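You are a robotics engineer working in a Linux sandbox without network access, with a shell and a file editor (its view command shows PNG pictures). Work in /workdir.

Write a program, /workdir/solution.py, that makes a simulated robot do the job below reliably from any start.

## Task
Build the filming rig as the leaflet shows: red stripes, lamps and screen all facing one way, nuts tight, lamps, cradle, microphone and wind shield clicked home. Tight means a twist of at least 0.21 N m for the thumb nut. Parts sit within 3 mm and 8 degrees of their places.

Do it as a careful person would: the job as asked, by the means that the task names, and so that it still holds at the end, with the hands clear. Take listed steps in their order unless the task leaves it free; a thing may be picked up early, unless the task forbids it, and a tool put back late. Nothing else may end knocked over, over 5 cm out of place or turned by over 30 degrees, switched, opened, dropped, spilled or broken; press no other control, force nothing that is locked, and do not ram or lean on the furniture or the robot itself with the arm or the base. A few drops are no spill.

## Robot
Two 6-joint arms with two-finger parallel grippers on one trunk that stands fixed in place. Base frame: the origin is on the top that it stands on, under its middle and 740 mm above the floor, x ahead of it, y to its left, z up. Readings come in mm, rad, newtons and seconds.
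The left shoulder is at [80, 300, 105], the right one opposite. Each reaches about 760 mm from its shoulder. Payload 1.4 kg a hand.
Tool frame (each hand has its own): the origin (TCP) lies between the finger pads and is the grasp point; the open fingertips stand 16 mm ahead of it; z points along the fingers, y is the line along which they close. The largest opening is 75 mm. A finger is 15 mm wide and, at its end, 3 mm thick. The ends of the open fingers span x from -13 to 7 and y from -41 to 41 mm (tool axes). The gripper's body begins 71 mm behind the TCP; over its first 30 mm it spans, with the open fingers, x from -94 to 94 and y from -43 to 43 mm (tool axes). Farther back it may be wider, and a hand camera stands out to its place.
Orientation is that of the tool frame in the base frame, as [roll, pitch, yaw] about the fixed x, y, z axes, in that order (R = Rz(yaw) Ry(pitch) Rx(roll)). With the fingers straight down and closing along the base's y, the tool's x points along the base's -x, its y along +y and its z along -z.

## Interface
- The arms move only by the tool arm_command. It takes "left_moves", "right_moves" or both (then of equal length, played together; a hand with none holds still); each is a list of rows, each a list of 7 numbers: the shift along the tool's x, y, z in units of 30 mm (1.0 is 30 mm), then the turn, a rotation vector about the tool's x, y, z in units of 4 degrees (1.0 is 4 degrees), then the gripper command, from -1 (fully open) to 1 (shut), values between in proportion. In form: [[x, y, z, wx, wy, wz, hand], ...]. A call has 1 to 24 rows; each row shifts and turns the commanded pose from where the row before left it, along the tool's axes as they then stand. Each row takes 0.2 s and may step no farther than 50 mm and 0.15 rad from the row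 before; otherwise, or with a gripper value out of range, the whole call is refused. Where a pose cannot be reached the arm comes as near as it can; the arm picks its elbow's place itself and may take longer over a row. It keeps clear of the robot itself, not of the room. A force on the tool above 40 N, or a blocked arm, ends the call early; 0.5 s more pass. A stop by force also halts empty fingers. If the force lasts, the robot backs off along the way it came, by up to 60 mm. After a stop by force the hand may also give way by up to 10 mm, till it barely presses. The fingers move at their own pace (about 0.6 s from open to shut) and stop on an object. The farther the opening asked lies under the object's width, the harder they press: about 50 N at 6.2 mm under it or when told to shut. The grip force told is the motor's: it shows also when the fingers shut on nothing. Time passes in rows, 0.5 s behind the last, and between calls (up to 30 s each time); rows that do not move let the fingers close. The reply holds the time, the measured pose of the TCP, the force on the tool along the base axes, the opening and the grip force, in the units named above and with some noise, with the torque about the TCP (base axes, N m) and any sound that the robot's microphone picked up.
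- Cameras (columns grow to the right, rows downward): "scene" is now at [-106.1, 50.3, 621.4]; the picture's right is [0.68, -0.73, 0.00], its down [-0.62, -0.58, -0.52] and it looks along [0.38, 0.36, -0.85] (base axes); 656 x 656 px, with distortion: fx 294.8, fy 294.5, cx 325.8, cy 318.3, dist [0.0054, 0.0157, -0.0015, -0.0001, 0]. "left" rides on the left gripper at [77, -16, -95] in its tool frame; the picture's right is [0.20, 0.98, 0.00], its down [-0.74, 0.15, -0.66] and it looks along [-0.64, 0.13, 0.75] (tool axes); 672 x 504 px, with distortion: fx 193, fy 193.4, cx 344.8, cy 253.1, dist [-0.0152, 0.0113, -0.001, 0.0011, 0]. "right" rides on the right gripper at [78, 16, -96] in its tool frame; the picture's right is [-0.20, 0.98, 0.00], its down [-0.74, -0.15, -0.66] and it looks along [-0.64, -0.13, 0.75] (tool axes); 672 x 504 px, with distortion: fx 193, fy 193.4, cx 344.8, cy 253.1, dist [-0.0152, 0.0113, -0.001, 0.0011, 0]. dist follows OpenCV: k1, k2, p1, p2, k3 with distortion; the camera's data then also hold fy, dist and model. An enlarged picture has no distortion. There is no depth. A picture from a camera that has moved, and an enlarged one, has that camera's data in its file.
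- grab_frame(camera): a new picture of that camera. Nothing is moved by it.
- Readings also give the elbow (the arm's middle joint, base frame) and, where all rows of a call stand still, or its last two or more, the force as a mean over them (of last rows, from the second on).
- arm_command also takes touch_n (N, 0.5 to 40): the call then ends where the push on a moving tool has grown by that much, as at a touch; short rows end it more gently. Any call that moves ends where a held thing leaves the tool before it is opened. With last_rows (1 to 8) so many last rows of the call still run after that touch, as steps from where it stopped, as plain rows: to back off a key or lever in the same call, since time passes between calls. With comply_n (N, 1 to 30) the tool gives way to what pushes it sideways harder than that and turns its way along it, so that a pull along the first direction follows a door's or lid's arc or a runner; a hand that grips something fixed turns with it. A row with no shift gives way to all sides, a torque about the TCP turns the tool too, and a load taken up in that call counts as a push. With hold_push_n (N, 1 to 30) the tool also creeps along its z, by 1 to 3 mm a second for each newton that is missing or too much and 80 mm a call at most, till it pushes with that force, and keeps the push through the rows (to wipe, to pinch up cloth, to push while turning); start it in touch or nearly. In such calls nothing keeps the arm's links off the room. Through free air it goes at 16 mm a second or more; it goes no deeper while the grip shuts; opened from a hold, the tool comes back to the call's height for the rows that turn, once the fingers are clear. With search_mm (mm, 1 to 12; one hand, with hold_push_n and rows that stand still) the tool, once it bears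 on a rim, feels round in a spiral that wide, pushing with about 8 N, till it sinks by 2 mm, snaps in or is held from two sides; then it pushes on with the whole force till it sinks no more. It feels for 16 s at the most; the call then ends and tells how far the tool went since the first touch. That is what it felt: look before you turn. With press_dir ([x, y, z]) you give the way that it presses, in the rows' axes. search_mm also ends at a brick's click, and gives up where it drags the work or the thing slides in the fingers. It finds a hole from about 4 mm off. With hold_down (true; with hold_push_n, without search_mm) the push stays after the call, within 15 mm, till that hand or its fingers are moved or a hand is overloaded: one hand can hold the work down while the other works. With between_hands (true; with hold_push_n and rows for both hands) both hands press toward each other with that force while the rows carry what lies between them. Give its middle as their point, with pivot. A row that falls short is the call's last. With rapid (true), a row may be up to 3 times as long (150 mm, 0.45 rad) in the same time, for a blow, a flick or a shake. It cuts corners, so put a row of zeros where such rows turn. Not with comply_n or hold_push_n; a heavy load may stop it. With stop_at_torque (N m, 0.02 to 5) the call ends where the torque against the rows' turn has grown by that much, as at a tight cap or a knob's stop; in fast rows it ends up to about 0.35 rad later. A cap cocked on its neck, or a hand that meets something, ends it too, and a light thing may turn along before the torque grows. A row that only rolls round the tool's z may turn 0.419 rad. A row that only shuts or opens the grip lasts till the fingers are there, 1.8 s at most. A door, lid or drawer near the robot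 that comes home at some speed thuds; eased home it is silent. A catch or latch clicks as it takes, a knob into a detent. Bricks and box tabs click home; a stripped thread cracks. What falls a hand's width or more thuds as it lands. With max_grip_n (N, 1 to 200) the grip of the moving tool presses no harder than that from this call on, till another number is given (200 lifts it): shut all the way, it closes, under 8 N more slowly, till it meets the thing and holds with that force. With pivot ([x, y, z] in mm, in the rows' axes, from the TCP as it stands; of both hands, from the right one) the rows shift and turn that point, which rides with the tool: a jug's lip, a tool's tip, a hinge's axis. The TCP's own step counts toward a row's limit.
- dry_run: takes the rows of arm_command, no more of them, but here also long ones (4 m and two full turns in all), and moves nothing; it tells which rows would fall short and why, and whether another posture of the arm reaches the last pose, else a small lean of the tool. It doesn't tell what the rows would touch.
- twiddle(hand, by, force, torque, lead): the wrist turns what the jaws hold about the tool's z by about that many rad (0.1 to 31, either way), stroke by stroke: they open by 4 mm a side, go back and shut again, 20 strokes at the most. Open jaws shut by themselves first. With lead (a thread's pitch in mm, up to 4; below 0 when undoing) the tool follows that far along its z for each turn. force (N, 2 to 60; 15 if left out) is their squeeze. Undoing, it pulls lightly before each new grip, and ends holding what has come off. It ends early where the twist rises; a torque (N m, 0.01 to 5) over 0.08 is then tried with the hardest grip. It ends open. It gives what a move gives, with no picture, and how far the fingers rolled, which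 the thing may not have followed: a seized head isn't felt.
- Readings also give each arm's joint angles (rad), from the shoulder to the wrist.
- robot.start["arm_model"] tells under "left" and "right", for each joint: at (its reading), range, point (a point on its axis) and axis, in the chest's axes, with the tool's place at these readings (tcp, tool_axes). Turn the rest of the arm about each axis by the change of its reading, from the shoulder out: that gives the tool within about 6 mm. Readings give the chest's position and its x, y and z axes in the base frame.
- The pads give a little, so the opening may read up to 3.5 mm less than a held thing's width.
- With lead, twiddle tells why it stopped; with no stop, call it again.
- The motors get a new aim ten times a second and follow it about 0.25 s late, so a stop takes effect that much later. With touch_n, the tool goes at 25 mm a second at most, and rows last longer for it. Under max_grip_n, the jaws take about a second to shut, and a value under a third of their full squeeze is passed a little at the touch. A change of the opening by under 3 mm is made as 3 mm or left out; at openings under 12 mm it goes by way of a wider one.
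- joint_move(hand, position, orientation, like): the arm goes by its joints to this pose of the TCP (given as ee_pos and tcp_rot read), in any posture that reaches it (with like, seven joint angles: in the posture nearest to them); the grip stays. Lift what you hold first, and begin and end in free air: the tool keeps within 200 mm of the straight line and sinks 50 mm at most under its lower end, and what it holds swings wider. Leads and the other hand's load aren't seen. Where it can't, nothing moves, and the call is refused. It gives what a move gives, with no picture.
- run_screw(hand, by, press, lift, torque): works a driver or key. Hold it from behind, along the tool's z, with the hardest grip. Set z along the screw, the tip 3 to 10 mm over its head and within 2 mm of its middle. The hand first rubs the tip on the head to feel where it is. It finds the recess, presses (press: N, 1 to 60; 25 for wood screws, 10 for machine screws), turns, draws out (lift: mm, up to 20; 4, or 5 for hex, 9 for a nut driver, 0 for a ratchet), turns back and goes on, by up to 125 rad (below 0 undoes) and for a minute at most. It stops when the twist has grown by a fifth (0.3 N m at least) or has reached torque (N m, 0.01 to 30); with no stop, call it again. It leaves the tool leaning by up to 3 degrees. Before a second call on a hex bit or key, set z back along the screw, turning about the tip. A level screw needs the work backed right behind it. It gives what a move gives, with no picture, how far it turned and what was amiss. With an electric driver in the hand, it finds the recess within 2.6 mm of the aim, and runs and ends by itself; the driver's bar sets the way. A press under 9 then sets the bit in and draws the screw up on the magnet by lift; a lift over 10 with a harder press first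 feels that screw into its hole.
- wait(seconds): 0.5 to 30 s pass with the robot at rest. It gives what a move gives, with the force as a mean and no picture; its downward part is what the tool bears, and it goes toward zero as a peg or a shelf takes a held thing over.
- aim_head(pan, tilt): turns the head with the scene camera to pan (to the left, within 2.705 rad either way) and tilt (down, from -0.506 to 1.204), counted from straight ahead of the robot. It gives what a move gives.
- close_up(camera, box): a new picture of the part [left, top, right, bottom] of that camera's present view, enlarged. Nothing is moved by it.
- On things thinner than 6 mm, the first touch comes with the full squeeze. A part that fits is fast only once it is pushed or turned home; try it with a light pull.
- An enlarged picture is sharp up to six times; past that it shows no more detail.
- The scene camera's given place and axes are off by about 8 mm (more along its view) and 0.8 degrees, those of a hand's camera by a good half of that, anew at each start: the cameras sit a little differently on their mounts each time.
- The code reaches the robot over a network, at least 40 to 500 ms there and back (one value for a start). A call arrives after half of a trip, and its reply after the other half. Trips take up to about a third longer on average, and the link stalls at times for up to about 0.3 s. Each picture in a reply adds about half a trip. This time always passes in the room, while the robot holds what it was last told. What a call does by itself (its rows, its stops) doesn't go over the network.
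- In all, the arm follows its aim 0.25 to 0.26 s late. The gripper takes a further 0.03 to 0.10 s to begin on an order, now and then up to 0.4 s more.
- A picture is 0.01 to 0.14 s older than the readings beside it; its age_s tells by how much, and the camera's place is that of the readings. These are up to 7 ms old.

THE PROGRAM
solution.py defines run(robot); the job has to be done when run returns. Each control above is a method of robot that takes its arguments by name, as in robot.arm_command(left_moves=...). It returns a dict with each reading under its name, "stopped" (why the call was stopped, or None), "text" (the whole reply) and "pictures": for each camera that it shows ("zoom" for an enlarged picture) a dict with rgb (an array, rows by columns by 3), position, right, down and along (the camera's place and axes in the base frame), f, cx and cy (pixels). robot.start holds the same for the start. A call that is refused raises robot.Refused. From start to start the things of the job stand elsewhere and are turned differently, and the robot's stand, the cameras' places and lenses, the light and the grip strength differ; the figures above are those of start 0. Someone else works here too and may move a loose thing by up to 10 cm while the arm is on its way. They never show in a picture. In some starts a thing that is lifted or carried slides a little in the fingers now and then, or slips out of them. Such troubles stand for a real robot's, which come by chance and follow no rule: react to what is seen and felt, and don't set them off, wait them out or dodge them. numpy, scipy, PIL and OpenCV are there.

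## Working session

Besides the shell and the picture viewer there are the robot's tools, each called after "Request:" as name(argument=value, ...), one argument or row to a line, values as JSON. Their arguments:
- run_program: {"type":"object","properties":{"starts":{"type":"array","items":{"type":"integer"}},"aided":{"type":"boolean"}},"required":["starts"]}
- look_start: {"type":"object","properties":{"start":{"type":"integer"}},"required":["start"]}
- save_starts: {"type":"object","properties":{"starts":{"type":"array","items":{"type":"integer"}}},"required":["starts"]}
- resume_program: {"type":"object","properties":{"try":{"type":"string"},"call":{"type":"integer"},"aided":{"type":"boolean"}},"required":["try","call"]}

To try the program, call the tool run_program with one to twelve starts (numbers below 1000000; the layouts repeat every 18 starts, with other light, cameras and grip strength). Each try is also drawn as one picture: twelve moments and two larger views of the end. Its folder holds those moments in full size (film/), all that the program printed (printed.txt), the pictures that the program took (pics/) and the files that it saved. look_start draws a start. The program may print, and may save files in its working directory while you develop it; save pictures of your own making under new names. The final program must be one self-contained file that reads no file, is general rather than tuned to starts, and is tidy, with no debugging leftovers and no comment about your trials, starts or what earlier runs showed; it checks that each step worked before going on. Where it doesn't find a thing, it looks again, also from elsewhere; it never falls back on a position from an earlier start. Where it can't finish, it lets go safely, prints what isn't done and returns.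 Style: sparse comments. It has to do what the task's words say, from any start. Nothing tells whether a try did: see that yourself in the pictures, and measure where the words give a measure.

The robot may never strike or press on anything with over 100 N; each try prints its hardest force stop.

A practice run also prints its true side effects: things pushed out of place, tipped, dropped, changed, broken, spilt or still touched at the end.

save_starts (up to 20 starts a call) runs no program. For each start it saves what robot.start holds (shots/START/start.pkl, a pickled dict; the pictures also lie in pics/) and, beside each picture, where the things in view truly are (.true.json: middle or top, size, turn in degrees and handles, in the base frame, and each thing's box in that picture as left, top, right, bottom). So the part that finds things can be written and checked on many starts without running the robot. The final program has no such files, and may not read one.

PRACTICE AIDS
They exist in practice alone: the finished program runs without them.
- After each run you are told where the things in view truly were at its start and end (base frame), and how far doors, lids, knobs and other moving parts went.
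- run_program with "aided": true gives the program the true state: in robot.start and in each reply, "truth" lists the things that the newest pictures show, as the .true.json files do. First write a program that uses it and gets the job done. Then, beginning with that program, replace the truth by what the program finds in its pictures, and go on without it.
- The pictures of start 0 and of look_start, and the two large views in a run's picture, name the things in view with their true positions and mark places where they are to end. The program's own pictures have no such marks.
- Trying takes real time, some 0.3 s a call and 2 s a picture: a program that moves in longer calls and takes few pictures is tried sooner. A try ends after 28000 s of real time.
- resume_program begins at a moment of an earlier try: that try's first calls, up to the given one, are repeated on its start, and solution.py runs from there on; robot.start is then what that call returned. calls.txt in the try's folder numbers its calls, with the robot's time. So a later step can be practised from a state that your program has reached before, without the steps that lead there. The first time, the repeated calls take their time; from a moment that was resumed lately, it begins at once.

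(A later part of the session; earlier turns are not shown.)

```bash
cd /workdir && cat src/55_motion.py src/60_eye.py
```

```text
class Trouble(Exception):
    """A step that did not work."""


def tool_pose(point, heading, tilt):
    """Fingers down, leaning by tilt toward the heading; the camera is on the side behind."""
    return frame(point, rot(EZ * heading * DEG) @ rot(-EY * tilt * DEG) @ np.diag([-1.0, 1, -1]))


def cloud(bodies, T):
    """Points on the skin of some bodies, in the frame T."""
    return np.vstack([apply(inv(T) @ b.pose, b.shape.skin) for b in bodies])


class Obstacles:
    def __init__(self, bodies, T=frame()):
        self.items = []
        for b in bodies:
            corners = apply(inv(T), b.corners)
            self.items.append((inv(b.pose) @ T, b.shape, corners.min(0), corners.max(0)))

    def gap(self, points, most=20.0, table=True):
        """The least distance of some points from these bodies and the table."""
        lo, hi = points.min(0), points.max(0)
        most = min(most, lo[2]) if table else most
        for T, shape, low, high in self.items:
            reach = max(most, 0)
            if (lo < high + reach).all() and (hi > low - reach).all():
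                near = ((points > low - reach) & (points < high + reach)).all(1)
                most = min(most, shape.distance(apply(T, points[near]), reach))
        return most


class Arm(Limb):
    """Moves a tool to true poses, as far as the arm's errors are known.

    The joints are springs, so the arm presses by aiming its joints past a target posture.
    """
    STIFFNESS = np.array([80.0, 80, 80, 10, 10, 10])

    def __init__(self, robot, world, side):
        super().__init__(world, Chain(robot.start, side), side)
        self.robot, self.hand, self.width, self.grasp, self.heard = robot, -1.0, 0, None, ""
        self.take(robot.start)
        self.rest()
        self.home = tool_pose(self.chain.foot + (350, 0, 150), 0, 10)

    @property
    def pose(self):
        return self.tool.pose

    @property
    def holds(self):
        return self.squeeze > 1.5 and self.gap > 0.4 * self.width > 0

    def bearing(self, point):
        return np.arctan2(*(point - self.chain.foot)[1::-1]) / DEG

    def rest(self):
        """Takes it that the command is where the tool is."""
        self.aim, self.target, self.trim, self.lead = self.read, self.q, np.zeros(6), np.zeros(6)

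    def take(self, reply):
        self.reply, self.read, self.gap = reply, pose_in(reply, self.side), reply[self.side + "_finger_gap"]
        self.squeeze = reply[self.side + "_grasp_force"]
        self.heard += str(reply.get("heard", ""))
        self.update(self.read)
        self.open_to(self.gap)
        self.settled = False

    def pause(self):
        """Reads the arm anew once it has stopped creeping."""
        if not self.settled:
            self.take(self.robot.wait(seconds=0.5))
            self.settled = True

    def play(self, postures, **options):
        rows = []
        for T in self.chain.forward(np.reshape(postures, (-1, 6)))[0]:
            T = twisted(T, self.trim, T[:3, 3])
            start, twist = self.aim, between(self.aim, T)
            n = int(max(norm(twist[:3]) / 48, norm(twist[3:]) / 0.145)) + 1
            for k in range(n):
                step = inv(self.aim) @ twisted(start, twist * (k + 1) / n, start[:3, 3])
                rows.append([float(v) for v in (*step[:3, 3] / 30, *rotvec(step[:3, :3]) / (4 * DEG), self.hand)])
                self.aim = self.aim @ step
            self.aim = T
        for i in range(0, len(rows), 24):
            try:
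                self.take(self.robot.arm_command(**{self.side + "_moves": rows[i:i + 24]}, **options))
                reason = "it has slipped out" if self.width and not self.holds else self.reply["stopped"]
            except self.robot.Refused as refusal:
                reason = f"refused: {refusal}"
            if reason:
                self.rest()
                self.sync()
                raise Trouble(reason)

    def sync(self):
        """Sets the robot's command to the aim anew, since rows only count from the command."""
        angles = Rotation.from_matrix(self.aim[:3, :3]).as_euler("xyz")
        with suppress(self.robot.Refused):
            self.take(self.robot.joint_move(hand=self.side, position=self.aim[:3, 3].tolist(), orientation=angles.tolist(),
                                            like=list(self.reply[self.side + "_joint angles"])))

    def aim_fingers(self, gap):
        self.hand = float(np.clip(1 - gap / 37.5, -1, 1))

    def grip(self, gap, width=0, force=200):
        """Sets the opening; a width is that of a part to be held. A light grip is slow to shut."""
        self.aim_fingers(gap)
        self.width = 0
        with suppress(Trouble):
            self.play([self.target + self.lead] * (1 if force == 200 else 18), max_grip_n=force)
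        self.width, self.trim = width, np.zeros(6)

    def twist(self, axis, point):
        """The torque in N m that the joints' springs bring to bear about an axis; friction takes some."""
        turned = twisted(self.tool_at(self.target), np.r_[0, 0, 0, axis * DEG], point)
        way = (self.joints_for(turned, self.target)[0] - self.target) / DEG
        return self.STIFFNESS * (self.target + self.lead - self.q) @ way

    def follow(self, poses, push=0.0, at=None, **options):
        """Goes through poses close to each other, and ends pressing down at a point with a force."""
        q = self.joints_for(poses, self.target)
        if not np.isfinite(q).all():
            raise Trouble("a pose is out of reach")
        T, points, axes = self.chain.forward(q[-1] + self.bend(q[-1]))
        torque = (np.cross((T[:3, 3] if at is None else at) - points, -EZ * push / 1000) * axes).sum(1)
        lead = torque / self.STIFFNESS
        steps = max(len(q), int(np.abs(lead - self.lead).max() / (2 * DEG)) + 1)
        q = q[np.minimum(np.arange(steps), len(q) - 1)] + np.linspace(self.lead, lead, steps + 1)[1:]
        self.target, self.lead = q[-1] - lead, lead
        self.play(q, **options)

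    def move(self, goal, step=10.0, **options):
        start = self.tool_at(self.target)
        twist = between(start, goal)
        n = int(max(norm(twist[:3]) / step, norm(twist[3:]) / (step * 0.006))) + 1
        self.follow([twisted(start, twist * (k + 1) / n, start[:3, 3]) for k in range(n)], **options)

    def learn(self, most=14.0):
        """Makes up, from the next move on, for what sag and friction have left of a free move."""
        self.pause()
        miss = between(self.read, self.chain.forward(self.target)[0])
        if norm(miss[:3]) > most:
            raise Trouble("something is in the hand's way")
        self.trim = self.trim + 0.7 * miss

    def settle(self, goal, within=0.6, tries=3):
        for _ in range(tries):
            self.move(goal)
            self.learn()
            if norm(between(self.pose, goal)[:3]) < within:
                break

    def travel(self, goal, wary=False):
        """Goes by the joints to a pose, around all that is known to stand in the way."""
        end = self.joints_for(goal)[0]
        if self.chain.room(end) < 0:
            raise Trouble("a pose is out of reach")
        path = (wary or self.side == "right") and self.route(self.q, end, 35) or self.route(self.q, end, 14)
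        if not path:
            raise Trouble("there is no clear way for the arm")
        legs = [[]]
        for a, b in pairwise(path):
            n = int(1.5 * self.length(a, b) / 36) + 2
            if len(legs[-1]) + n > 24:
                legs.append([])
            t = np.arange(1, n + 1) / n
            legs[-1] += list(a + np.outer(t * t * (3 - 2 * t), b - a))
        self.sync()
        self.target, self.lead = end, np.zeros(6)
        for leg in filter(len, legs):
            self.play(leg)
        self.learn(25)

    def rise(self, by):
        goal = shifted(self.pose, by * EZ)
        self.move(self.leaned(goal, goal[:3, 3]), step=6)

    def draw_back(self, by):
        self.move(self.pose @ frame(-by * EZ), step=6)

    def leaned(self, pose, pivot, axis=None, room=1.5):
        """The pose, leaned outward about a point as far as the wrist needs to reach it."""
        outward = np.cross(pose[:3, 3] - self.chain.foot, EZ)
        axis = unit(outward if axis is None else axis * (axis @ outward))
        poses = [twisted(pose, np.r_[0, 0, 0, axis * lean * DEG], pivot) for lean in np.r_[0:6:0.5, 6:25]]
        rooms = self.chain.room(self.joints_for(poses))
        return poses[np.argmax(rooms >= min(room, rooms.max()))]

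    @cache
    def opened(self, gap):
        """The bare hand at an opening, in the tool's frame: points on its skin, and its solids."""
        hand = [self.tool, self.camera, *self.fingers]
        self.open_to(min(75, gap))
        points, solids = cloud(hand, self.pose), Obstacles(hand, self.pose)
        self.open_to(self.gap)
        return points, solids

    def surroundings(self):
        """Points on the hand and its load, in the tool's frame, and all else that is known."""
        carried = self.world.family(self.tool)
        return cloud(carried, self.pose), Obstacles([b for b in self.world.known() if b not in carried])

    def clearance(self, pose):
        points, room = self.surroundings()
        return room.gap(apply(pose, points))

    def length(self, a, b):
        """How far the tool goes between two postures, with a turn of one radian as 260 mm."""
        T = self.chain.forward(np.linspace(a, b, 9))[0]
        turns = norm(rotvec(T[1:, :3, :3] @ T[:-1, :3, :3].swapaxes(1, 2)), axis=1)
        return 8 * max(norm(np.diff(T[:, :3, 3], axis=0), axis=1).max(), 260 * turns.max())

    def above(self, q):
        """Ways up or back from a posture, each a list of postures; the tool leans out where it must."""
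        T = self.tool_at(q)
        out = unit((T[:3, 3] - self.chain.foot) * (1, 1, 0))
        backs = self.joints_for([T @ frame(-back * EZ) for back in (60, 120)], q)
        backs = [[b] for b in backs[self.chain.room(backs) > 1]]
        ways = [[]]
        for rise in (20, 50, 90, 140, 200):
            poses = [twisted(T, np.r_[rise * EZ + away * out, np.cross(out, EZ) * lean * DEG], T[:3, 3])
                     for away, lean in ((0, 0), (0, 8), (15, 8), (0, 16), (25, 16), (10, 25), (50, 25), (30, 35), (80, 35), (80, 50))]
            found = self.joints_for(poses, q)
            found = found[(self.chain.room(found) > 1) & (self.chain.self_gap(found) > 4)]
            if len(found):
                ways += [way + [found[0]] for way in ways[:3]]
        return ways + backs + [back + way for back in backs for way in ways[1:] if len(way) == 1][-3:]

    def route(self, start, end, margin):
        points, room = self.surroundings()
        ends = self.tool_at(np.array([start, end]))
        tight = np.array([room.gap(apply(T, points), margin + 6) for T in ends]) - 2.5

        @cache
        def slack(a, b):
            q = np.linspace(a, b, int(self.length(a, b) / 10) + 2)
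            least = min(0, self.chain.self_gap(q).min() - min(2, self.chain.self_gap(np.array([start, end])).min()))
            for T in self.tool_at(q):
                away = norm(ends[:, :3, 3] - T[:3, 3], axis=1)
                least = min(least, room.gap(apply(T, points), margin) - min(margin, *(tight + 0.12 * away)))
                if least < -6:
                    break
            return least

        paths = [[start, *up, *down[::-1], end] for up in self.above(start) for down in self.above(end)]
        paths.sort(key=lambda path: norm(np.diff(path, axis=0) * (1, 1, 1, 0.6, 0.4, 0.2), axis=1).sum() + 0.05 * len(path))
        best = -6, None
        for path in paths:
            least = 0
            for a, b in sorted(pairwise(map(tuple, path)), key=lambda leg: norm(np.subtract(*leg))):
                least = min(least, slack(a, b))
                if least <= best[0]:
                    break
            if least > best[0]:
                best = least, path
            if least == 0:
                break
        return best[1]


SIGNS = {
    "base": (12, range(-180, 180, 6), [("grey", (-66, 54), both(126)), ("red", (59, 67), both(124))]),
    **dict.fromkeys(("lamp tray", "phone tray"), (20, range(-90, 90, 6), [("wood", both(81), both(91))])),
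    "bar": (14, range(-90, 90, 2), [("red", (13, 18), both(153))]),
    "remote": (18, range(-90, 90, 15), [("grey", both(4), both(4, -11)), ("grey", both(4), both(4, 11))]),
    "nut": (11, [0], [("brass", both(11), both(11))]),
    "shield": (18, [0], [("yellow", both(13), both(13))]),
}
TABLE, CELL = np.array([(-60, -360), (660, 1060)]), 2.0


class Eye:
    """Looks with a hand's camera and tells the world what it sees."""

    def __init__(self, arm):
        self.arm, self.world, self.camera = arm, arm.world, arm.camera
        first = arm.robot.start["pictures"][arm.side]
        self.white = self.table_colour(View(first, self.camera, 1))
        self.lens = View(first, self.camera, self.white)
        self.fit(self.lens, arm.fingers, 0.35)

    def table_colour(self, view):
        grid = np.mgrid[140:390:5, -300:300:5, 0:1].reshape(3, -1).T + self.arm.chain.foot
        uv, depth = view.project(grid)
        rgb = view.rgb[tuple(uv[view.inside(uv) & (depth > 0)].astype(int).T[::-1])]
        level = rgb.min(1)
        return np.median(rgb[level > np.percentile(level, 55)], axis=0)

    def picture(self, points=None):
        """A new picture, enlarged to hold these points if any are given."""
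        self.arm.pause()
        robot, side, size = self.arm.robot, self.arm.side, self.lens.size
        if points is None:
            picture = robot.grab_frame(camera=side)["pictures"][side]
        else:
            uv = self.lens.project(points)[0].clip(0, size)
            half = size * np.clip((np.ptp(uv, axis=0) / size).max() / 2 + 0.02, 1 / 10, 0.5)
            middle = ((uv.min(0) + uv.max(0)) / 2).clip(half, size - half)
            picture = robot.close_up(camera=side, box=[int(v) for v in np.r_[middle - half, middle + half]])["pictures"]["zoom"]
        return View(picture, self.camera, self.white)

    def fit(self, view, bodies, least=0.5, doubts=()):
        """Fits bodies; a fit under `least` is not taken in.

        Each doubt, a share and a function that loosens the state, is tried as well while the fit is under that share.
        """
        world = self.world
        first = world.save()
        best = world.fit(view, bodies), world.save()
        for enough, loosen in doubts:
            if not best[0] > enough:
                world.restore(first)
                loosen()
                share = world.fit(view, bodies)
                if share > np.nan_to_num(best[0]) + 0.06:
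                    best = share, world.save()
        world.restore(best[1] if best[0] >= least else first)
        return best[0]

    def agreement(self, view, body):
        """How much of one body's outline shows where it is thought to be, 0 to 1."""
        e = Edges(view, [body], [b for b in self.world.known() if b is not self.camera])
        if len(e.uv) < 12:
            return np.nan
        scale = view.f[0] / e.depth
        e.measure(3 + scale)
        vote = np.bincount(e.edge)[e.edge] ** -0.5
        return float(e.match(0 * scale, np.maximum(1.3, 0.6 * scale))[1] @ vote / vote.sum())

    def in_plain_view(self, view, body):
        uv, depth = view.project(apply(body.pose, body.shape.skin))
        others = [b for b in self.world.known() if b not in self.world.family(body) and b is not self.camera]
        free = self.uncovered(view, others)[tuple(uv.clip(0, view.size - 1).astype(int).T[::-1])]
        return np.mean((free > 0) & (depth > 25) & (depth < 350)) > 0.5

    def uncovered(self, view, bodies):
        """Where the picture is valid and shows none of these bodies."""
        mask = view.valid.copy()
        for b in bodies:
            for _, corners in b.shape.solids:
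                uv, depth = view.project(apply(b.pose, corners))
                if (depth > 5).sum() > 2:
                    hull = cv2.convexHull(uv[depth > 5].clip(-3000, 3000).astype(np.int32))
                    cv2.fillConvexPoly(mask, hull, 0)
        return cv2.erode(mask, np.ones((5, 5), np.uint8))

    def sightings(self, view, sign, others):
        """The likeliest (score, x, y, yaw) of a pattern of paints, on a top view of the table."""
        height, yaws, patches = sign
        x, y = np.meshgrid(*(np.arange(lo, hi, CELL) for lo, hi in TABLE.T))
        uv, depth = view.project(np.dstack([x, y, 0 * x + height]))
        uv = np.where(depth[..., None] > 30, uv, -9).astype(np.float32)
        eye = view.pose[:3, 3]
        seen = cv2.remap(self.uncovered(view, others), uv, None, cv2.INTER_NEAREST, borderValue=0)
        seen = np.float32(seen * (np.hypot(x - eye[0], y - eye[1]) < 1.7 * eye[2]))
        if not seen.any():
            return []
        rgb = cv2.remap(view.rgb, uv, None, cv2.INTER_LINEAR)
        layers = np.float32(np.dstack([seen] + [paint_match(rgb, paint) * seen for paint, _, _ in patches]))
        left, top, w, h = cv2.boundingRect(np.uint8(seen))
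        middle, n = np.array([left + w / 2, top + h / 2]), int(np.hypot(w, h) / 2)
        pad = int(max(np.abs([xs, ys]).max() for _, xs, ys in patches) / CELL) + 16
        found = []
        for yaw in yaws:
            R = rot(EZ * yaw * DEG)[:2, :2]
            turned = cv2.warpAffine(layers, np.c_[R, middle - R @ (n + pad, n + pad)], (2 * (n + pad),) * 2,
                                    flags=cv2.INTER_LINEAR | cv2.WARP_INVERSE_MAP)
            sums = cv2.integral(turned, sdepth=cv2.CV_32F)

            def total(xs, ys, grow, layer):
                (x0, x1), (y0, y1) = np.rint((np.array([xs, ys]) + (-grow, grow)) / CELL + 0.5).astype(int) + pad
                parts = [sums[j:j + 2 * n:2, i:i + 2 * n:2, [0, layer]] for j in (y0, y1) for i in (x0, x1)]
                return parts[0] - parts[1] - parts[2] + parts[3], (x1 - x0) * (y1 - y0)

            score = 1
            for k, (_, xs, ys) in enumerate(patches):
                gap = 4 + 0.04 * min(np.ptp(xs), np.ptp(ys))
                (inner, area), (near, near_area), (far, far_area) = (total(xs, ys, i * gap, k + 1) for i in range(3))
                ring, ring_area = far - near, far_area - near_area
                on = inner[..., 1] / np.maximum(inner[..., 0], 0.7 * area)
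                off = ring[..., 1] / np.maximum(ring[..., 0], 1)
                score = score * (on - 1.6 * off).clip(0) ** (1 / len(patches)) * (ring[..., 0] > 0.4 * ring_area)
            score = np.float32(score)
            for i, j in np.argwhere((score > 0.2) & (score == cv2.dilate(score, np.ones((9, 9)))))[:50]:
                found.append((score[i, j], *TABLE[0] + CELL * (middle + R @ (2 * j - n, 2 * i - n)), yaw))
        apart = []
        for sighting in sorted(found, reverse=True):
            at = np.array(sighting[1:3])
            if np.abs(at - TABLE).min() > 110 and all(norm(at - other[1:3]) > 25 + (pad - 16) * CELL / 2 for other in apart):
                apart.append(sighting)
        return [sighting for sighting in apart[:3] if sighting[0] > 0.55 * apart[0][0]]

    def find(self, view, body):
        """Searches a picture for a thing that stands on the table."""
        world = self.world
        first, group = world.save(), world.family(body)
        others = [b for b in world.known() if b not in group and b is not self.camera]
        best = (0.55 if body.kind in PARTS else 0.48), first
        for _, x, y, yaw in self.sightings(view, SIGNS[body.kind], others):
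            turns = (0, 90, 180, 270) if "tray" in body.kind else (0, 180) if body.kind in ("bar", "remote") else (0,)
            for turn in sorted(turns, key=lambda turn: abs(wrap(yaw + turn))):
                world.restore(first)
                pose = frame((x, y, 0), yaw=yaw + turn)
                if body.kind == "bar" and turn:
                    pose = pose @ frame((-30.4, 0, 0))
                world.put(body, None, pose, (60, 60, 0), (0, 0, 0 if body.kind == "shield" else 20))
                across = np.linalg.svd([pose[:3, 3] - self.camera.pose[:3, 3]])[2][1:]
                rows = world.relative(body, self.camera, pose[:3, 3])
                world.measure(np.vstack([across @ rows[:3], rows[5]]), np.zeros(3), (4, 4, 4 * DEG))
                share = world.fit(view, group)
                if share > best[0] + 0.04:
                    best = share, world.save()
                if best[0] > 0.62:
                    break
        world.restore(best[1])
        return best[1] is not first
```

```bash
cd /workdir && cat src/65_grasp.py src/68_scene.py
```

```text
@dataclass(eq=False)
class Grasp:
    pose: np.ndarray        # the tool's, in the part's frame
    width: float
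    cost: float = 0
    drop: float = 0         # how far the part is left to slide home by itself
    final: bool = False     # whether it is meant for setting the part in

    def turned(self, turn):
        return replace(self, pose=frame(yaw=turn) @ self.pose)


@dataclass(eq=False)
class Part:
    """How a kind of part is held and set in."""
    grasps: list            # those that suit its seat
    pinches: list           # (axis, width, points) of all places where it can be held at all
    entry: float            # height over its seat at which it enters what takes it
    turns: tuple = (0,)     # turns about its axis that change nothing
    clicks: bool = False
    soft: bool = False
    rim: float = 0          # how far a wall beside the entry stands higher

    @cache
    def any_grasps(self):
        return [Grasp(frame(point, np.roll(np.eye(3), axis - 1, 0) @ rot(EY * angle * DEG)) @ frame(-tip * EZ, yaw=flip),
                      width, tip / 6 + norm(np.subtract(point, points[0])) / 60)
                for axis, width, points in self.pinches for point in points
                for angle in ANY_TURN for flip in (0, 180) for tip in (0, 6, 10, 13, 15.2)]


def holds(width, points, headings, tilts, drops=(0,)):
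    """Earlier points, small tilts and short drops are preferred."""
    return [Grasp(tool_pose(point, heading, tilt), width, 0.6 * rank + abs(tilt) / 12 + drop / 8, drop, True)
            for rank, point in enumerate(points) for heading in headings for tilt in tilts for drop in drops]


def spots(xs, ys, zs):
    return list(product(*map(np.atleast_1d, (xs, ys, zs))))


ANY_TURN, FLATS, ALONG, ACROSS = tuple(range(0, 360, 15)), tuple(range(0, 360, 30)), (0, 180), (-90, 90)
PARTS = {
    "remote": Part(holds(29.5, [(0, 0, 19)], ACROSS, (0, 10, -10, 20)),
                   [(0, 29.5, spots(0, (0, 16, -16), 9)), (1, 49.2, spots(0, 0, 9))], 5.5),
    "microphone": Part(holds(21.8, spots(0, 0, (44, 50)), (0,), (0, 10, 20)),
                       [(1, 21.8, spots(0, 0, (35, 20, 50)))], 12, ANY_TURN, clicks=True),
    "shield": Part(holds(34, [(0, 0, 24)], (0,), (0, 10, 20, 30)),
                   [(1, 34, spots(0, 0, (20, 9, 28)))], 23, ANY_TURN, clicks=True, soft=True),
    "tube": Part(holds(21.8, spots(0, 0, (50, 60)), (0,), range(0, 45, 5), (0, 15, 30)),
                 [(1, 21.8, spots(0, 0, (40, 15, 65)))], 110, ANY_TURN),
    "bar": Part(holds(35.6, spots(0, (0, 25, -25, 45, -45, 60, -60), 19), ACROSS, range(-10, 25, 5)),
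                [(0, 35.6, spots(0, (0, 45, -45), 7)), (2, 14, spots(0, (30, -30), 7))], 30),
    "nut": Part(holds(29, spots(0, 0, (19, 17)), (0,), range(0, 50, 5), (8,)), [(1, 29, spots(0, 0, 10))], 16.5, FLATS),
    "cradle": Part(holds(59.8, [(-7, 0, 69), (-8, 0, 72)], ALONG, range(-10, 45, 5))
                   + holds(19.6, [(0, 0, 34)], ACROSS, range(-20, 35, 5)),
                   [(0, 19.6, spots(0, 0, 24)), (1, 19.6, spots(0, 0, 22)), (1, 59.8, spots(-7, 0, 66)),
                    (0, 17.2, spots(0, (40, -40, 62, -62), 42)), (2, 15.5, spots(-5, (45, -45), 44))], 12, clicks=True),
    "lamp": Part(holds(53.6, spots(0, 0, (52, 58, 46, 64)) + [(6, 0, 64)], ALONG, range(-10, 45, 5)),
                 [(1, 53.6, spots((3, -4, 10), 0, (47, 32, 62))), (0, 35.7, spots(-8, 0, (42, 52))),
                  (2, 49.6, spots(0, (18, -18), 47)), (1, 18, spots(0, 0, 17))], 12, clicks=True),
    "battery": Part(holds(35.6, [(-1, 0, 51), (0, 0, 45)], ALONG, range(-10, 55, 5), (0, 4, 11))
                    + holds(11.7, spots(0, 0, (52, 46)), ACROSS, range(-45, 70, 5), (4, 11)),
                    [(1, 35.6, spots(0, 0, (27, 10, 44))), (0, 11.7, spots(0, (0, 9, -9), (27, 10, 44))),
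                     (2, 53.9, spots(0, 0, 27))], 28, rim=10),
    "filter": Part(holds(45.6, spots(-2, 0, (55, 48)), ALONG, range(-10, 55, 5), (8, 15))
                   + holds(3.4, spots(0, 0, (57, 50)), ACROSS, range(-45, 70, 5), (8, 15)),
                   [(1, 45.6, spots(0, 0, (31, 12, 50))), (0, 3.4, spots(0, (0, 13, -13), (31, 10, 52))),
                    (2, 61.9, spots(0, 0, 31))], 46),
    "phone": Part(holds(8.4, spots(0, (0, 20, -20, 45, -45, 58, -58), (56, 42)), ACROSS, range(-45, 80, 5)),
                  [(0, 8.4, spots(0, (0, 30, -30, 56, -56), (54, 17))), (2, 70.6, spots(0, (0, 28, -28), 35.3))], 19, rim=15),
}
MEETINGS = [(340, 0, 180), (320, -60, 200), (380, 60, 160), (300, 20, 240)]
FAR = 65    # how far short of a part the other hand first stops, its errors being unknown there


def strain(arm, goals, slack=0):
    """How awkward pairs of tool poses are, each a grasp and the way out of it; inf where out of reach."""
    costs, likely = np.full(len(goals), np.inf), goals[:, 0, 2, 2] < 0.3
    if likely.any():
        q = arm.joints_for(goals[likely]).reshape(-1, 2, 6)
        room, gap = arm.chain.room(q), np.nan_to_num(arm.chain.self_gap(q), nan=-99).min(1)
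        fits = (room[:, 0] + slack > 1.5) & (room[:, 1] + slack > -1.5) & (gap + slack > 3)
        room = room.min(1)
        cost = (12 - room).clip(0) / 4 + (2 - room).clip(0) + (20 - gap).clip(0) / 10 + np.abs(q[..., 5]).max(1) ** 2 / 3
        cost += np.abs(q[:, 0, 4] - np.pi / 2)
        costs[likely] = np.where(fits, cost, np.inf)
    return costs


class Holds:
    """One arm's grasps on a part at one pose, where it is picked up or, with an entry, set in."""

    def __init__(self, arm, body, grasps, pose, entry=None, slack=0):
        self.arm, self.body, self.grasps, self.pose, self.entry, self.slack = arm, body, grasps, pose, entry, slack
        self.room = Obstacles(arm.world.things(but=body))
        goals = [[shifted(pose @ grasp.pose, rise * EZ) for rise in self.rises(grasp)[::2]] for grasp in grasps]
        self.floor = strain(arm, np.reshape(goals, (-1, 2, 4, 4)), slack) + [grasp.cost / 2 for grasp in grasps]

    def rises(self, grasp):
        return (0, 45, 15) if self.entry is None else (grasp.drop, (grasp.drop + self.entry) / 2, self.entry + 3)

    def cost(self, k):
        grasp = self.grasps[k]
        points = apply(grasp.pose, self.arm.opened(grasp.width + (16 if self.entry is None else 8))[0])
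        gap = min(self.room.gap(apply(self.pose, points) + rise * EZ, 8) for rise in self.rises(grasp))
        if self.entry is None:
            gap = min(gap, *(self.body.shape.distance(points + rise * self.pose[2, :3], 8) + 2 for rise in (0, 15)))
        return self.floor[k] + (8 - gap) / 4 + max(0, 3 - gap) if gap + self.slack > 0.8 else np.inf

    def best(self, among):
        """The least cost among some of the grasps, and which one has it."""
        best = np.inf, -1
        for k in sorted(among, key=self.floor.__getitem__):
            if self.floor[k] >= best[0]:
                break
            best = min(best, (self.cost(k), k))
        return best


def variants(part):
    """A part's grasps in all of its turns, and the indices of each one's turns."""
    grasps = [grasp.turned(turn) for grasp in part.grasps for turn in part.turns]
    return grasps, np.arange(len(grasps)).reshape(len(part.grasps), -1)


def choose_grasp(arm, body, end):
    """The grasp that serves both ends of a part's way best, if there is one."""
    part = PARTS[body.kind]
    grasps, groups = variants(part)
    ends = Holds(arm, body, grasps, body.pose), Holds(arm, body, grasps, end, part.entry)
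    floor = sum(holds.floor[groups].min(1) for holds in ends)
    best = np.inf, None
    for group in np.argsort(floor):
        if floor[group] >= best[0]:
            break
        (pick_cost, k), (place_cost, _) = (holds.best(groups[group]) for holds in ends)
        if pick_cost + place_cost < best[0]:
            best = pick_cost + place_cost, grasps[k]
    return best[1]


def unlike(grasps, count, usable):
    """The first usable grasps that differ from each other."""
    found, poses = [], np.zeros((0, 4, 4))
    for grasp in grasps:
        if len(found) < count and (np.abs((poses - grasp.pose) * (25, 25, 25, 1)).max((1, 2)) > 9).all():
            if grasp := usable(grasp):
                found.append(grasp)
                poses = np.vstack([poses, grasp.pose[None]])
    return found


def stand_off(body, grasp):
    """How far a hand has to draw back from a grasp for its fingertips to clear the part."""
    points = apply(inv(grasp.pose), body.shape.skin)
    return 20 - points[np.abs(points[:, 0]) < 25, 2].min()


class Relay:
    """Plans how a part passes from hand to hand till one of them can set it in."""

    def __init__(self, arms, body, end, margin):
        self.other, self.body, self.part, self.end = dict(zip(arms, arms[::-1])), body, PARTS[body.kind], end
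        self.room, self.margin, self.meetings_left = Obstacles(arms[0].world.things(but=body)), margin, 80

    def from_table(self):
        """The arm that is to pick the part up, and its grasp."""
        for hops in (1, 2):
            for arm in reversed(self.other):
                if link := self.link(arm, self.picks(arm), hops):
                    return arm, link[0]
        raise Trouble("there is no way to hold it")

    def from_hand(self, arm, grasp):
        """The other hand's grasp, and the part's pose where they meet; None if there is no way."""
        if link := self.link(arm, (grasp,), 1) or self.link(arm, (grasp,), 2):
            return link[1:]

    @cache
    def picks(self, arm):
        up = self.body.pose[2, :3]
        grasps = [grasp.turned(turn) for turn in self.part.turns for axis in [up @ rot(EZ * turn * DEG)]
                  for grasp in self.part.any_grasps() if axis @ grasp.pose[:3, 2] < -0.65 and abs(axis @ grasp.pose[:3, 1]) < 0.5]
        grasps = [replace(g, cost=2 * g.cost + 8 * abs(up @ g.pose[:3, 1]) + 5 * (1 + up @ g.pose[:3, 2])) for g in grasps]
        holds = Holds(arm, self.body, grasps, self.body.pose)
        index = {grasps[k]: k for k in np.argsort(holds.floor) if holds.floor[k] < np.inf}
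        return tuple(unlike(index, 25, lambda g: (cost := holds.cost(index[g])) < np.inf and replace(g, cost=cost)))

    @cache
    def middles(self, arm):
        grasps = sorted((g for g in self.part.any_grasps() if g.cost < 2.2), key=lambda g: g.cost)
        grasps = unlike(grasps, 250, lambda g: self.slides_off(arm, g) and g)
        return [grasp.turned(turn) for grasp in grasps for turn in self.part.turns if turn in (0, 30, 60, 90, 120, 150)]

    @cache
    def ends(self, arm):
        grasps, groups = variants(self.part)
        holds = Holds(arm, self.body, grasps, self.end, self.part.entry)
        rated = [replace(grasp, cost=holds.best(group)[0]) for grasp, group in zip(self.part.grasps, groups)]
        return [grasp.turned(turn) for grasp in rated if grasp.cost < np.inf for turn in self.part.turns if turn % 30 == 0]

    @cache
    def link(self, giver, givens, hops):
        """The best grasp to pass on, the one to take the part with, and the part's pose meanwhile."""
        taker = self.other[giver]
        takens = self.ends(taker) if hops == 1 else self.middles(taker) if self.ends(giver) else []
        if not givens or not takens:
            return None
        a, b = (np.array([[*apply(g.pose, (-25, 0, -100)), g.cost] for g in grasps]) for grasps in (givens, takens))
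        apart = norm(a[:, None, :3] - b[:, :3], axis=2)
        costs = np.where(apart > 110, a[:, 3:] + 1.5 * b[:, 3] + (190 - apart).clip(0) / 25, np.inf)
        for k in np.argsort(costs, None)[:min(1500, np.isfinite(costs).sum())]:
            given, taken = givens[k // len(b)], takens[k % len(b)]
            if self.get_along(giver, given, taker, taken) and (hops == 1 or self.link(taker, (taken,), 1)):
                if (pose := self.meeting(giver, given, taker, taken)) is not None:
                    return given, taken, pose

    @cache
    def slides_off(self, arm, grasp):
        points = arm.opened(grasp.width + 16)[0]
        return all(self.body.shape.distance(apply(grasp.pose, points - back * EZ), 3) > 1.5 for back in (0, 15, 30))

    def get_along(self, giver, given, taker, taken):
        """Whether one hand can come and the other one go without touching."""
        if not (self.slides_off(giver, given) and self.slides_off(taker, taken)):
            return False
        points, solids = taker.opened(taken.width + 16)[0], giver.opened(given.width + 12)[1]
        T = inv(given.pose) @ taken.pose
        steps = [(coming, going, self.margin) for coming, going in ((0, 0), (15, 0), (0, 15), (35, 0), (0, 35))]
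        return all(solids.gap(apply(T, points - coming * EZ) + going * EZ, margin, table=False) >= margin
                   for coming, going, margin in steps + [(stand_off(self.body, taken) + FAR, 0, 25)])

    def meeting(self, giver, given, taker, taken):
        self.meetings_left -= 1
        if self.meetings_left < 0:
            return None
        poses = self.offers(giver) @ frame(R=given.pose[:3, :3].T) @ frame(-(given.pose[:3, 3] + taken.pose[:3, 3]) / 2)
        costs, hands = np.zeros(len(poses)), [cloud([self.body], self.body.pose)]
        for arm, grasp, away in ((taker, taken, FAR), (giver, given, 15)):
            way = np.array([grasp.pose, grasp.pose @ frame(-(stand_off(self.body, grasp) + away) * EZ)])
            left = np.isfinite(costs)
            costs[left] += strain(arm, poses[left, None] @ way, -8)
            hands += [apply(T, arm.opened(grasp.width + 16)[0]) for T in way]
        hands = np.vstack(hands)
        for k in np.argsort(costs)[:min(60, np.isfinite(costs).sum())]:
            if self.room.gap(apply(poses[k], hands), 25) >= 25:
                return poses[k]

    @cache
    def offers(self, arm):
        return np.array([tool_pose(point, arm.bearing(np.array(point)) + swing, tilt) @ frame(yaw=roll)
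                         for point in MEETINGS for swing in range(-60, 61, 20) for tilt in range(0, 106, 15)
                         for roll in range(-100, 101, 25)])


LOOKOUTS = [(310, 360, 70), (300, 130, 20), (200, 50, -120), (310, 250, -70), (370, 520, -20), (220, 670, 110),
            (400, 660, 40), (420, 60, -40), (410, 300, 0), (300, -60, -60), (230, 500, 60), (330, 780, 70)]
LEFT_ASIDE = tool_pose((300, 560, 170), 50, 20)


def resting_poses(body):
    """The ways a part can lie or stand on a level top, with its middle over the origin."""
    poses = []
    for w in ((0, 0, 0), (180, 0, 0), (0, 90, 0), (0, -90, 0), (90, 0, 0), (-90, 0, 0))[:3 if len(PARTS[body.kind].turns) > 1 else 6]:
        R = rot(np.multiply(w, DEG))
        corners = body.shape.corners @ R.T
        size = np.ptp(corners, axis=0)
        if size[2] < 4 * size[:2].min():
            poses.append(frame(-np.r_[(R @ body.shape.middle)[:2], corners[:, 2].min()], R))
    return poses


class Scene:
    """The arms, the things of the job, and the ways to look at them."""

    def __init__(self, robot):
        self.world = world = World()
        self.arms = self.left, self.right = Arm(robot, world, "left"), Arm(robot, world, "right")
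        self.eyes, self.right_calibrated = {arm: Eye(arm) for arm in self.arms}, False
        self.base, self.bar, self.remote, self.shield = map(world.add, ("base", "bar", "remote", "shield"))
        self.nuts = [world.add("nut"), world.add("nut")]
        self.trays = lamp_tray, phone_tray = world.add("lamp tray"), world.add("phone tray")

        def slotted(kind, tray, *place):
            body = world.add(kind, tray, frame(place), (0.4, 0.4, 0.1), (0.7, 0.7, len(PARTS[kind].turns) == 1))
            body.homes.append((tray, body.local))
            return body

        self.lamps = [slotted("lamp", lamp_tray, -50, y, 8) for y in (48, -48)]
        self.batteries = [slotted("battery", lamp_tray, 10, y, 4) for y in (-48, 48)]
        self.filters = [slotted("filter", lamp_tray, 60, y, 4) for y in (-48, 48)]
        self.phone, self.cradle = slotted("phone", phone_tray, -60, 0, 4), slotted("cradle", phone_tray, -5, 0, 8)
        self.tubes = [slotted("tube", phone_tray, 55, y, 4) for y in (0, 62)]
        self.microphone = slotted("microphone", phone_tray, 55, -62, 8)

    def standing(self):
        """The things that stand on the table, the large ones first."""
        things = [b for b in self.world.bodies if b.parent is None and b.kind != "tool"]
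        return sorted(things, key=lambda b: -np.ptp(b.shape.corners[:, :2], axis=0).prod())

    def other(self, arm):
        return self.right if arm is self.left else self.left

    def holder(self, body):
        return next((arm for arm in self.arms if body.parent is arm.tool), None)

    def lose(self, body):
        body.astray = body.pose
        self.world.put(body, None, None, 0, 0)

    def make_way(self, arm):
        """Takes the other hand out of the space between the arms."""
        other, aside = self.other(arm), self.right.home if arm is self.left else LEFT_ASIDE
        if norm(between(other.pose, aside)[:3]) > 80:
            other.travel(aside)

    def look(self, arm, points=None):
        """Takes a picture and follows all that is known in it; a wide one is searched for the rest."""
        world, eye = self.world, self.eyes[arm]
        view = eye.picture(points)
        self.view, self.looker = view, arm
        holder = self.holder(self.shield)
        self.shield.shape = shield_shape(self.shield.local[1, :3], holder.gap + 1) if holder else SHAPES["shield"]
        found = [b for b in self.standing() if b.local is not None]
        for body in sorted(found, key=lambda b: eye.uncovered(view, world.family(b)).sum()):
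            self.follow_standing(arm, body)
        for body in world.bodies:
            if body.kind in PARTS and self.holder(body):
                self.follow_held(arm, body)
        for body in self.standing() if points is None else ():
            if (body.local is None or body.misses) and body.astray is None and eye.find(view, body):
                body.misses = 0
                self.doubt_overlaps(body)

    def follow_standing(self, arm, body):
        world, eye, level = self.world, self.eyes[arm], frame(body.middle)

        def loosen():
            arm.fade(0)
            world.loosen(body, (2, 2, 0), (0, 0, 10 if body.kind == "nut" else 1.5), level)

        if body.kind in PARTS:
            world.loosen(body, (0.6, 0.6, 0), (0, 0, 3 if body.kind == "nut" else 0), level)
        body.share = eye.fit(self.view, world.family(body), doubts=[(0.85, loosen)])
        if body.share > 0.55:
            body.misses = 0
        elif body.share < 0.5 and eye.in_plain_view(self.view, body):
            body.misses += 1

    def follow_held(self, arm, body):
        """A held part may have slid between the pads."""
        world, holder = self.world, self.holder(body)

        def slid(shift, turn, by=0):
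            def loosen():
                body.local = frame(R=rot(EY * by * DEG)) @ body.local
                world.loosen(body, (shift, 0.5, shift), (1, turn, 1), holder.pose)
                if arm is not holder:
                    world.loosen(body, 3, 2)
            return loosen

        world.loosen(body, (0.2, 0, 0.2), (0, 0.3, 2 * (body.kind == "nut")), holder.pose)
        doubts = [(0.85, slid(3, 4)), (0.75, slid(9, 8))] + [(0.6, slid(9, 8, by)) for by in (-20, 20, -40, 40)]
        body.share = self.eyes[arm].fit(self.view, [body], doubts=doubts)
        body.misses = body.misses + 1 if body.share < 0.5 else 0

    def doubt_overlaps(self, body):
        room = Obstacles(self.world.family(body))
        for other in self.standing():
            if other is not body and other.local is not None and room.gap(cloud([other], frame()), table=False) < -3:
                other.misses += 1

    def close_look(self, arm, body, down=0):
        corners = np.vstack([body.corners, body.corners - down * EZ])
        self.look(arm, np.vstack([corners + 14 * way for way in (EX, -EX, EY, -EY)]))

    def sees(self, arm, body, shift=1, turn=5):
        """Whether the last picture bears out a body's pose, or one within some doubt of it."""
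        eye = self.eyes[arm]
        if eye.agreement(self.view, body) < 0.72:
            eye.fit(self.view, [body], doubts=[(1, lambda: self.world.loosen(body, shift, turn))])
        return not eye.agreement(self.view, body) < 0.58

    def look_from_above(self, arm, x, y, heading):
        """Brings the camera over a place, heading about one way, and looks."""
        poses, costs = [], []
        for turn in range(-90, 91, 30):
            for height in (205, 235, 265):
                at = np.r_[x, y, height] - apply(frame(yaw=heading + turn), (50, 0, 0))
                out = unit((at - arm.chain.foot) * (1, 1, 0))
                for lean in range(0, 55, 5):
                    poses.append(twisted(tool_pose(at, heading + turn, 0), np.r_[0, 0, 0, np.cross(out, EZ) * lean * DEG], at))
                    costs.append(abs(turn) / 3 + lean + height / 10)
        q = arm.joints_for(poses)
        costs = np.where((arm.chain.room(q) > 3) & (arm.chain.self_gap(q) > 10), costs, np.inf)
        self.make_way(arm)
        for k in np.argsort(costs):
            if costs[k] < np.inf and arm.clearance(poses[k]) >= 20:
                arm.travel(poses[k])
                self.look(arm)
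                return True

    def look_at(self, arm, body):
        self.look_from_above(arm, *body.middle[:2], arm.bearing(body.middle))

    def locate(self, body):
        """Searches for a thing that is not found yet, or was not seen where it had been."""
        if body.local is not None and not body.misses:
            return
        last = body.astray if body.local is None else body.pose
        places = list(LOOKOUTS)
        if last is not None:
            places.sort(key=lambda place: norm(place[:2] - last[:2, 3]))
            places.insert(0, (*last[:2, 3], self.left.bearing(last[:3, 3])))
        for place in places if body.astray is None else ():
            self.look_from_above(self.left, *place)
            if body.local is not None and not body.misses:
                return
        if body.kind not in PARTS or not self.search(body, frame(LOOKOUTS[0][:2] + (0,)) if last is None else last):
            raise Trouble(f"the {body.kind} is not to be found")

    def search(self, body, last):
        return False

    def survey(self):
        for place in LOOKOUTS[:6]:
            self.look_from_above(self.left, *place)
        for body in self.standing():
            self.locate(body)

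    def calibrate_right(self):
        """Lets the right hand look at what the left one has found, to learn its own errors."""
        if not self.right_calibrated:
            for place in ((230, -40, 60), (260, 60, 100), (300, 120, 20), (200, 150, 70)):
                self.look_from_above(self.right, *place)
            self.right_calibrated = True

    def free_spot(self, arm, body):
        """A place on the table, well within reach, with room round it."""
        room = Obstacles(self.world.things(but=body))
        places = np.mgrid[150:420:15, -400:700:15, 10:11].reshape(3, -1).T
        reach = norm(places - arm.chain.foot, axis=1)
        places = places[(reach > 260) & (reach < 390)]
        costs = [norm(at - body.pose[:3, 3]) / 10 - room.gap(at + np.outer((0, 40, 80), EZ), 70, table=False) for at in places]
        return frame(places[np.argmin(costs)] * (1, 1, 0))
```

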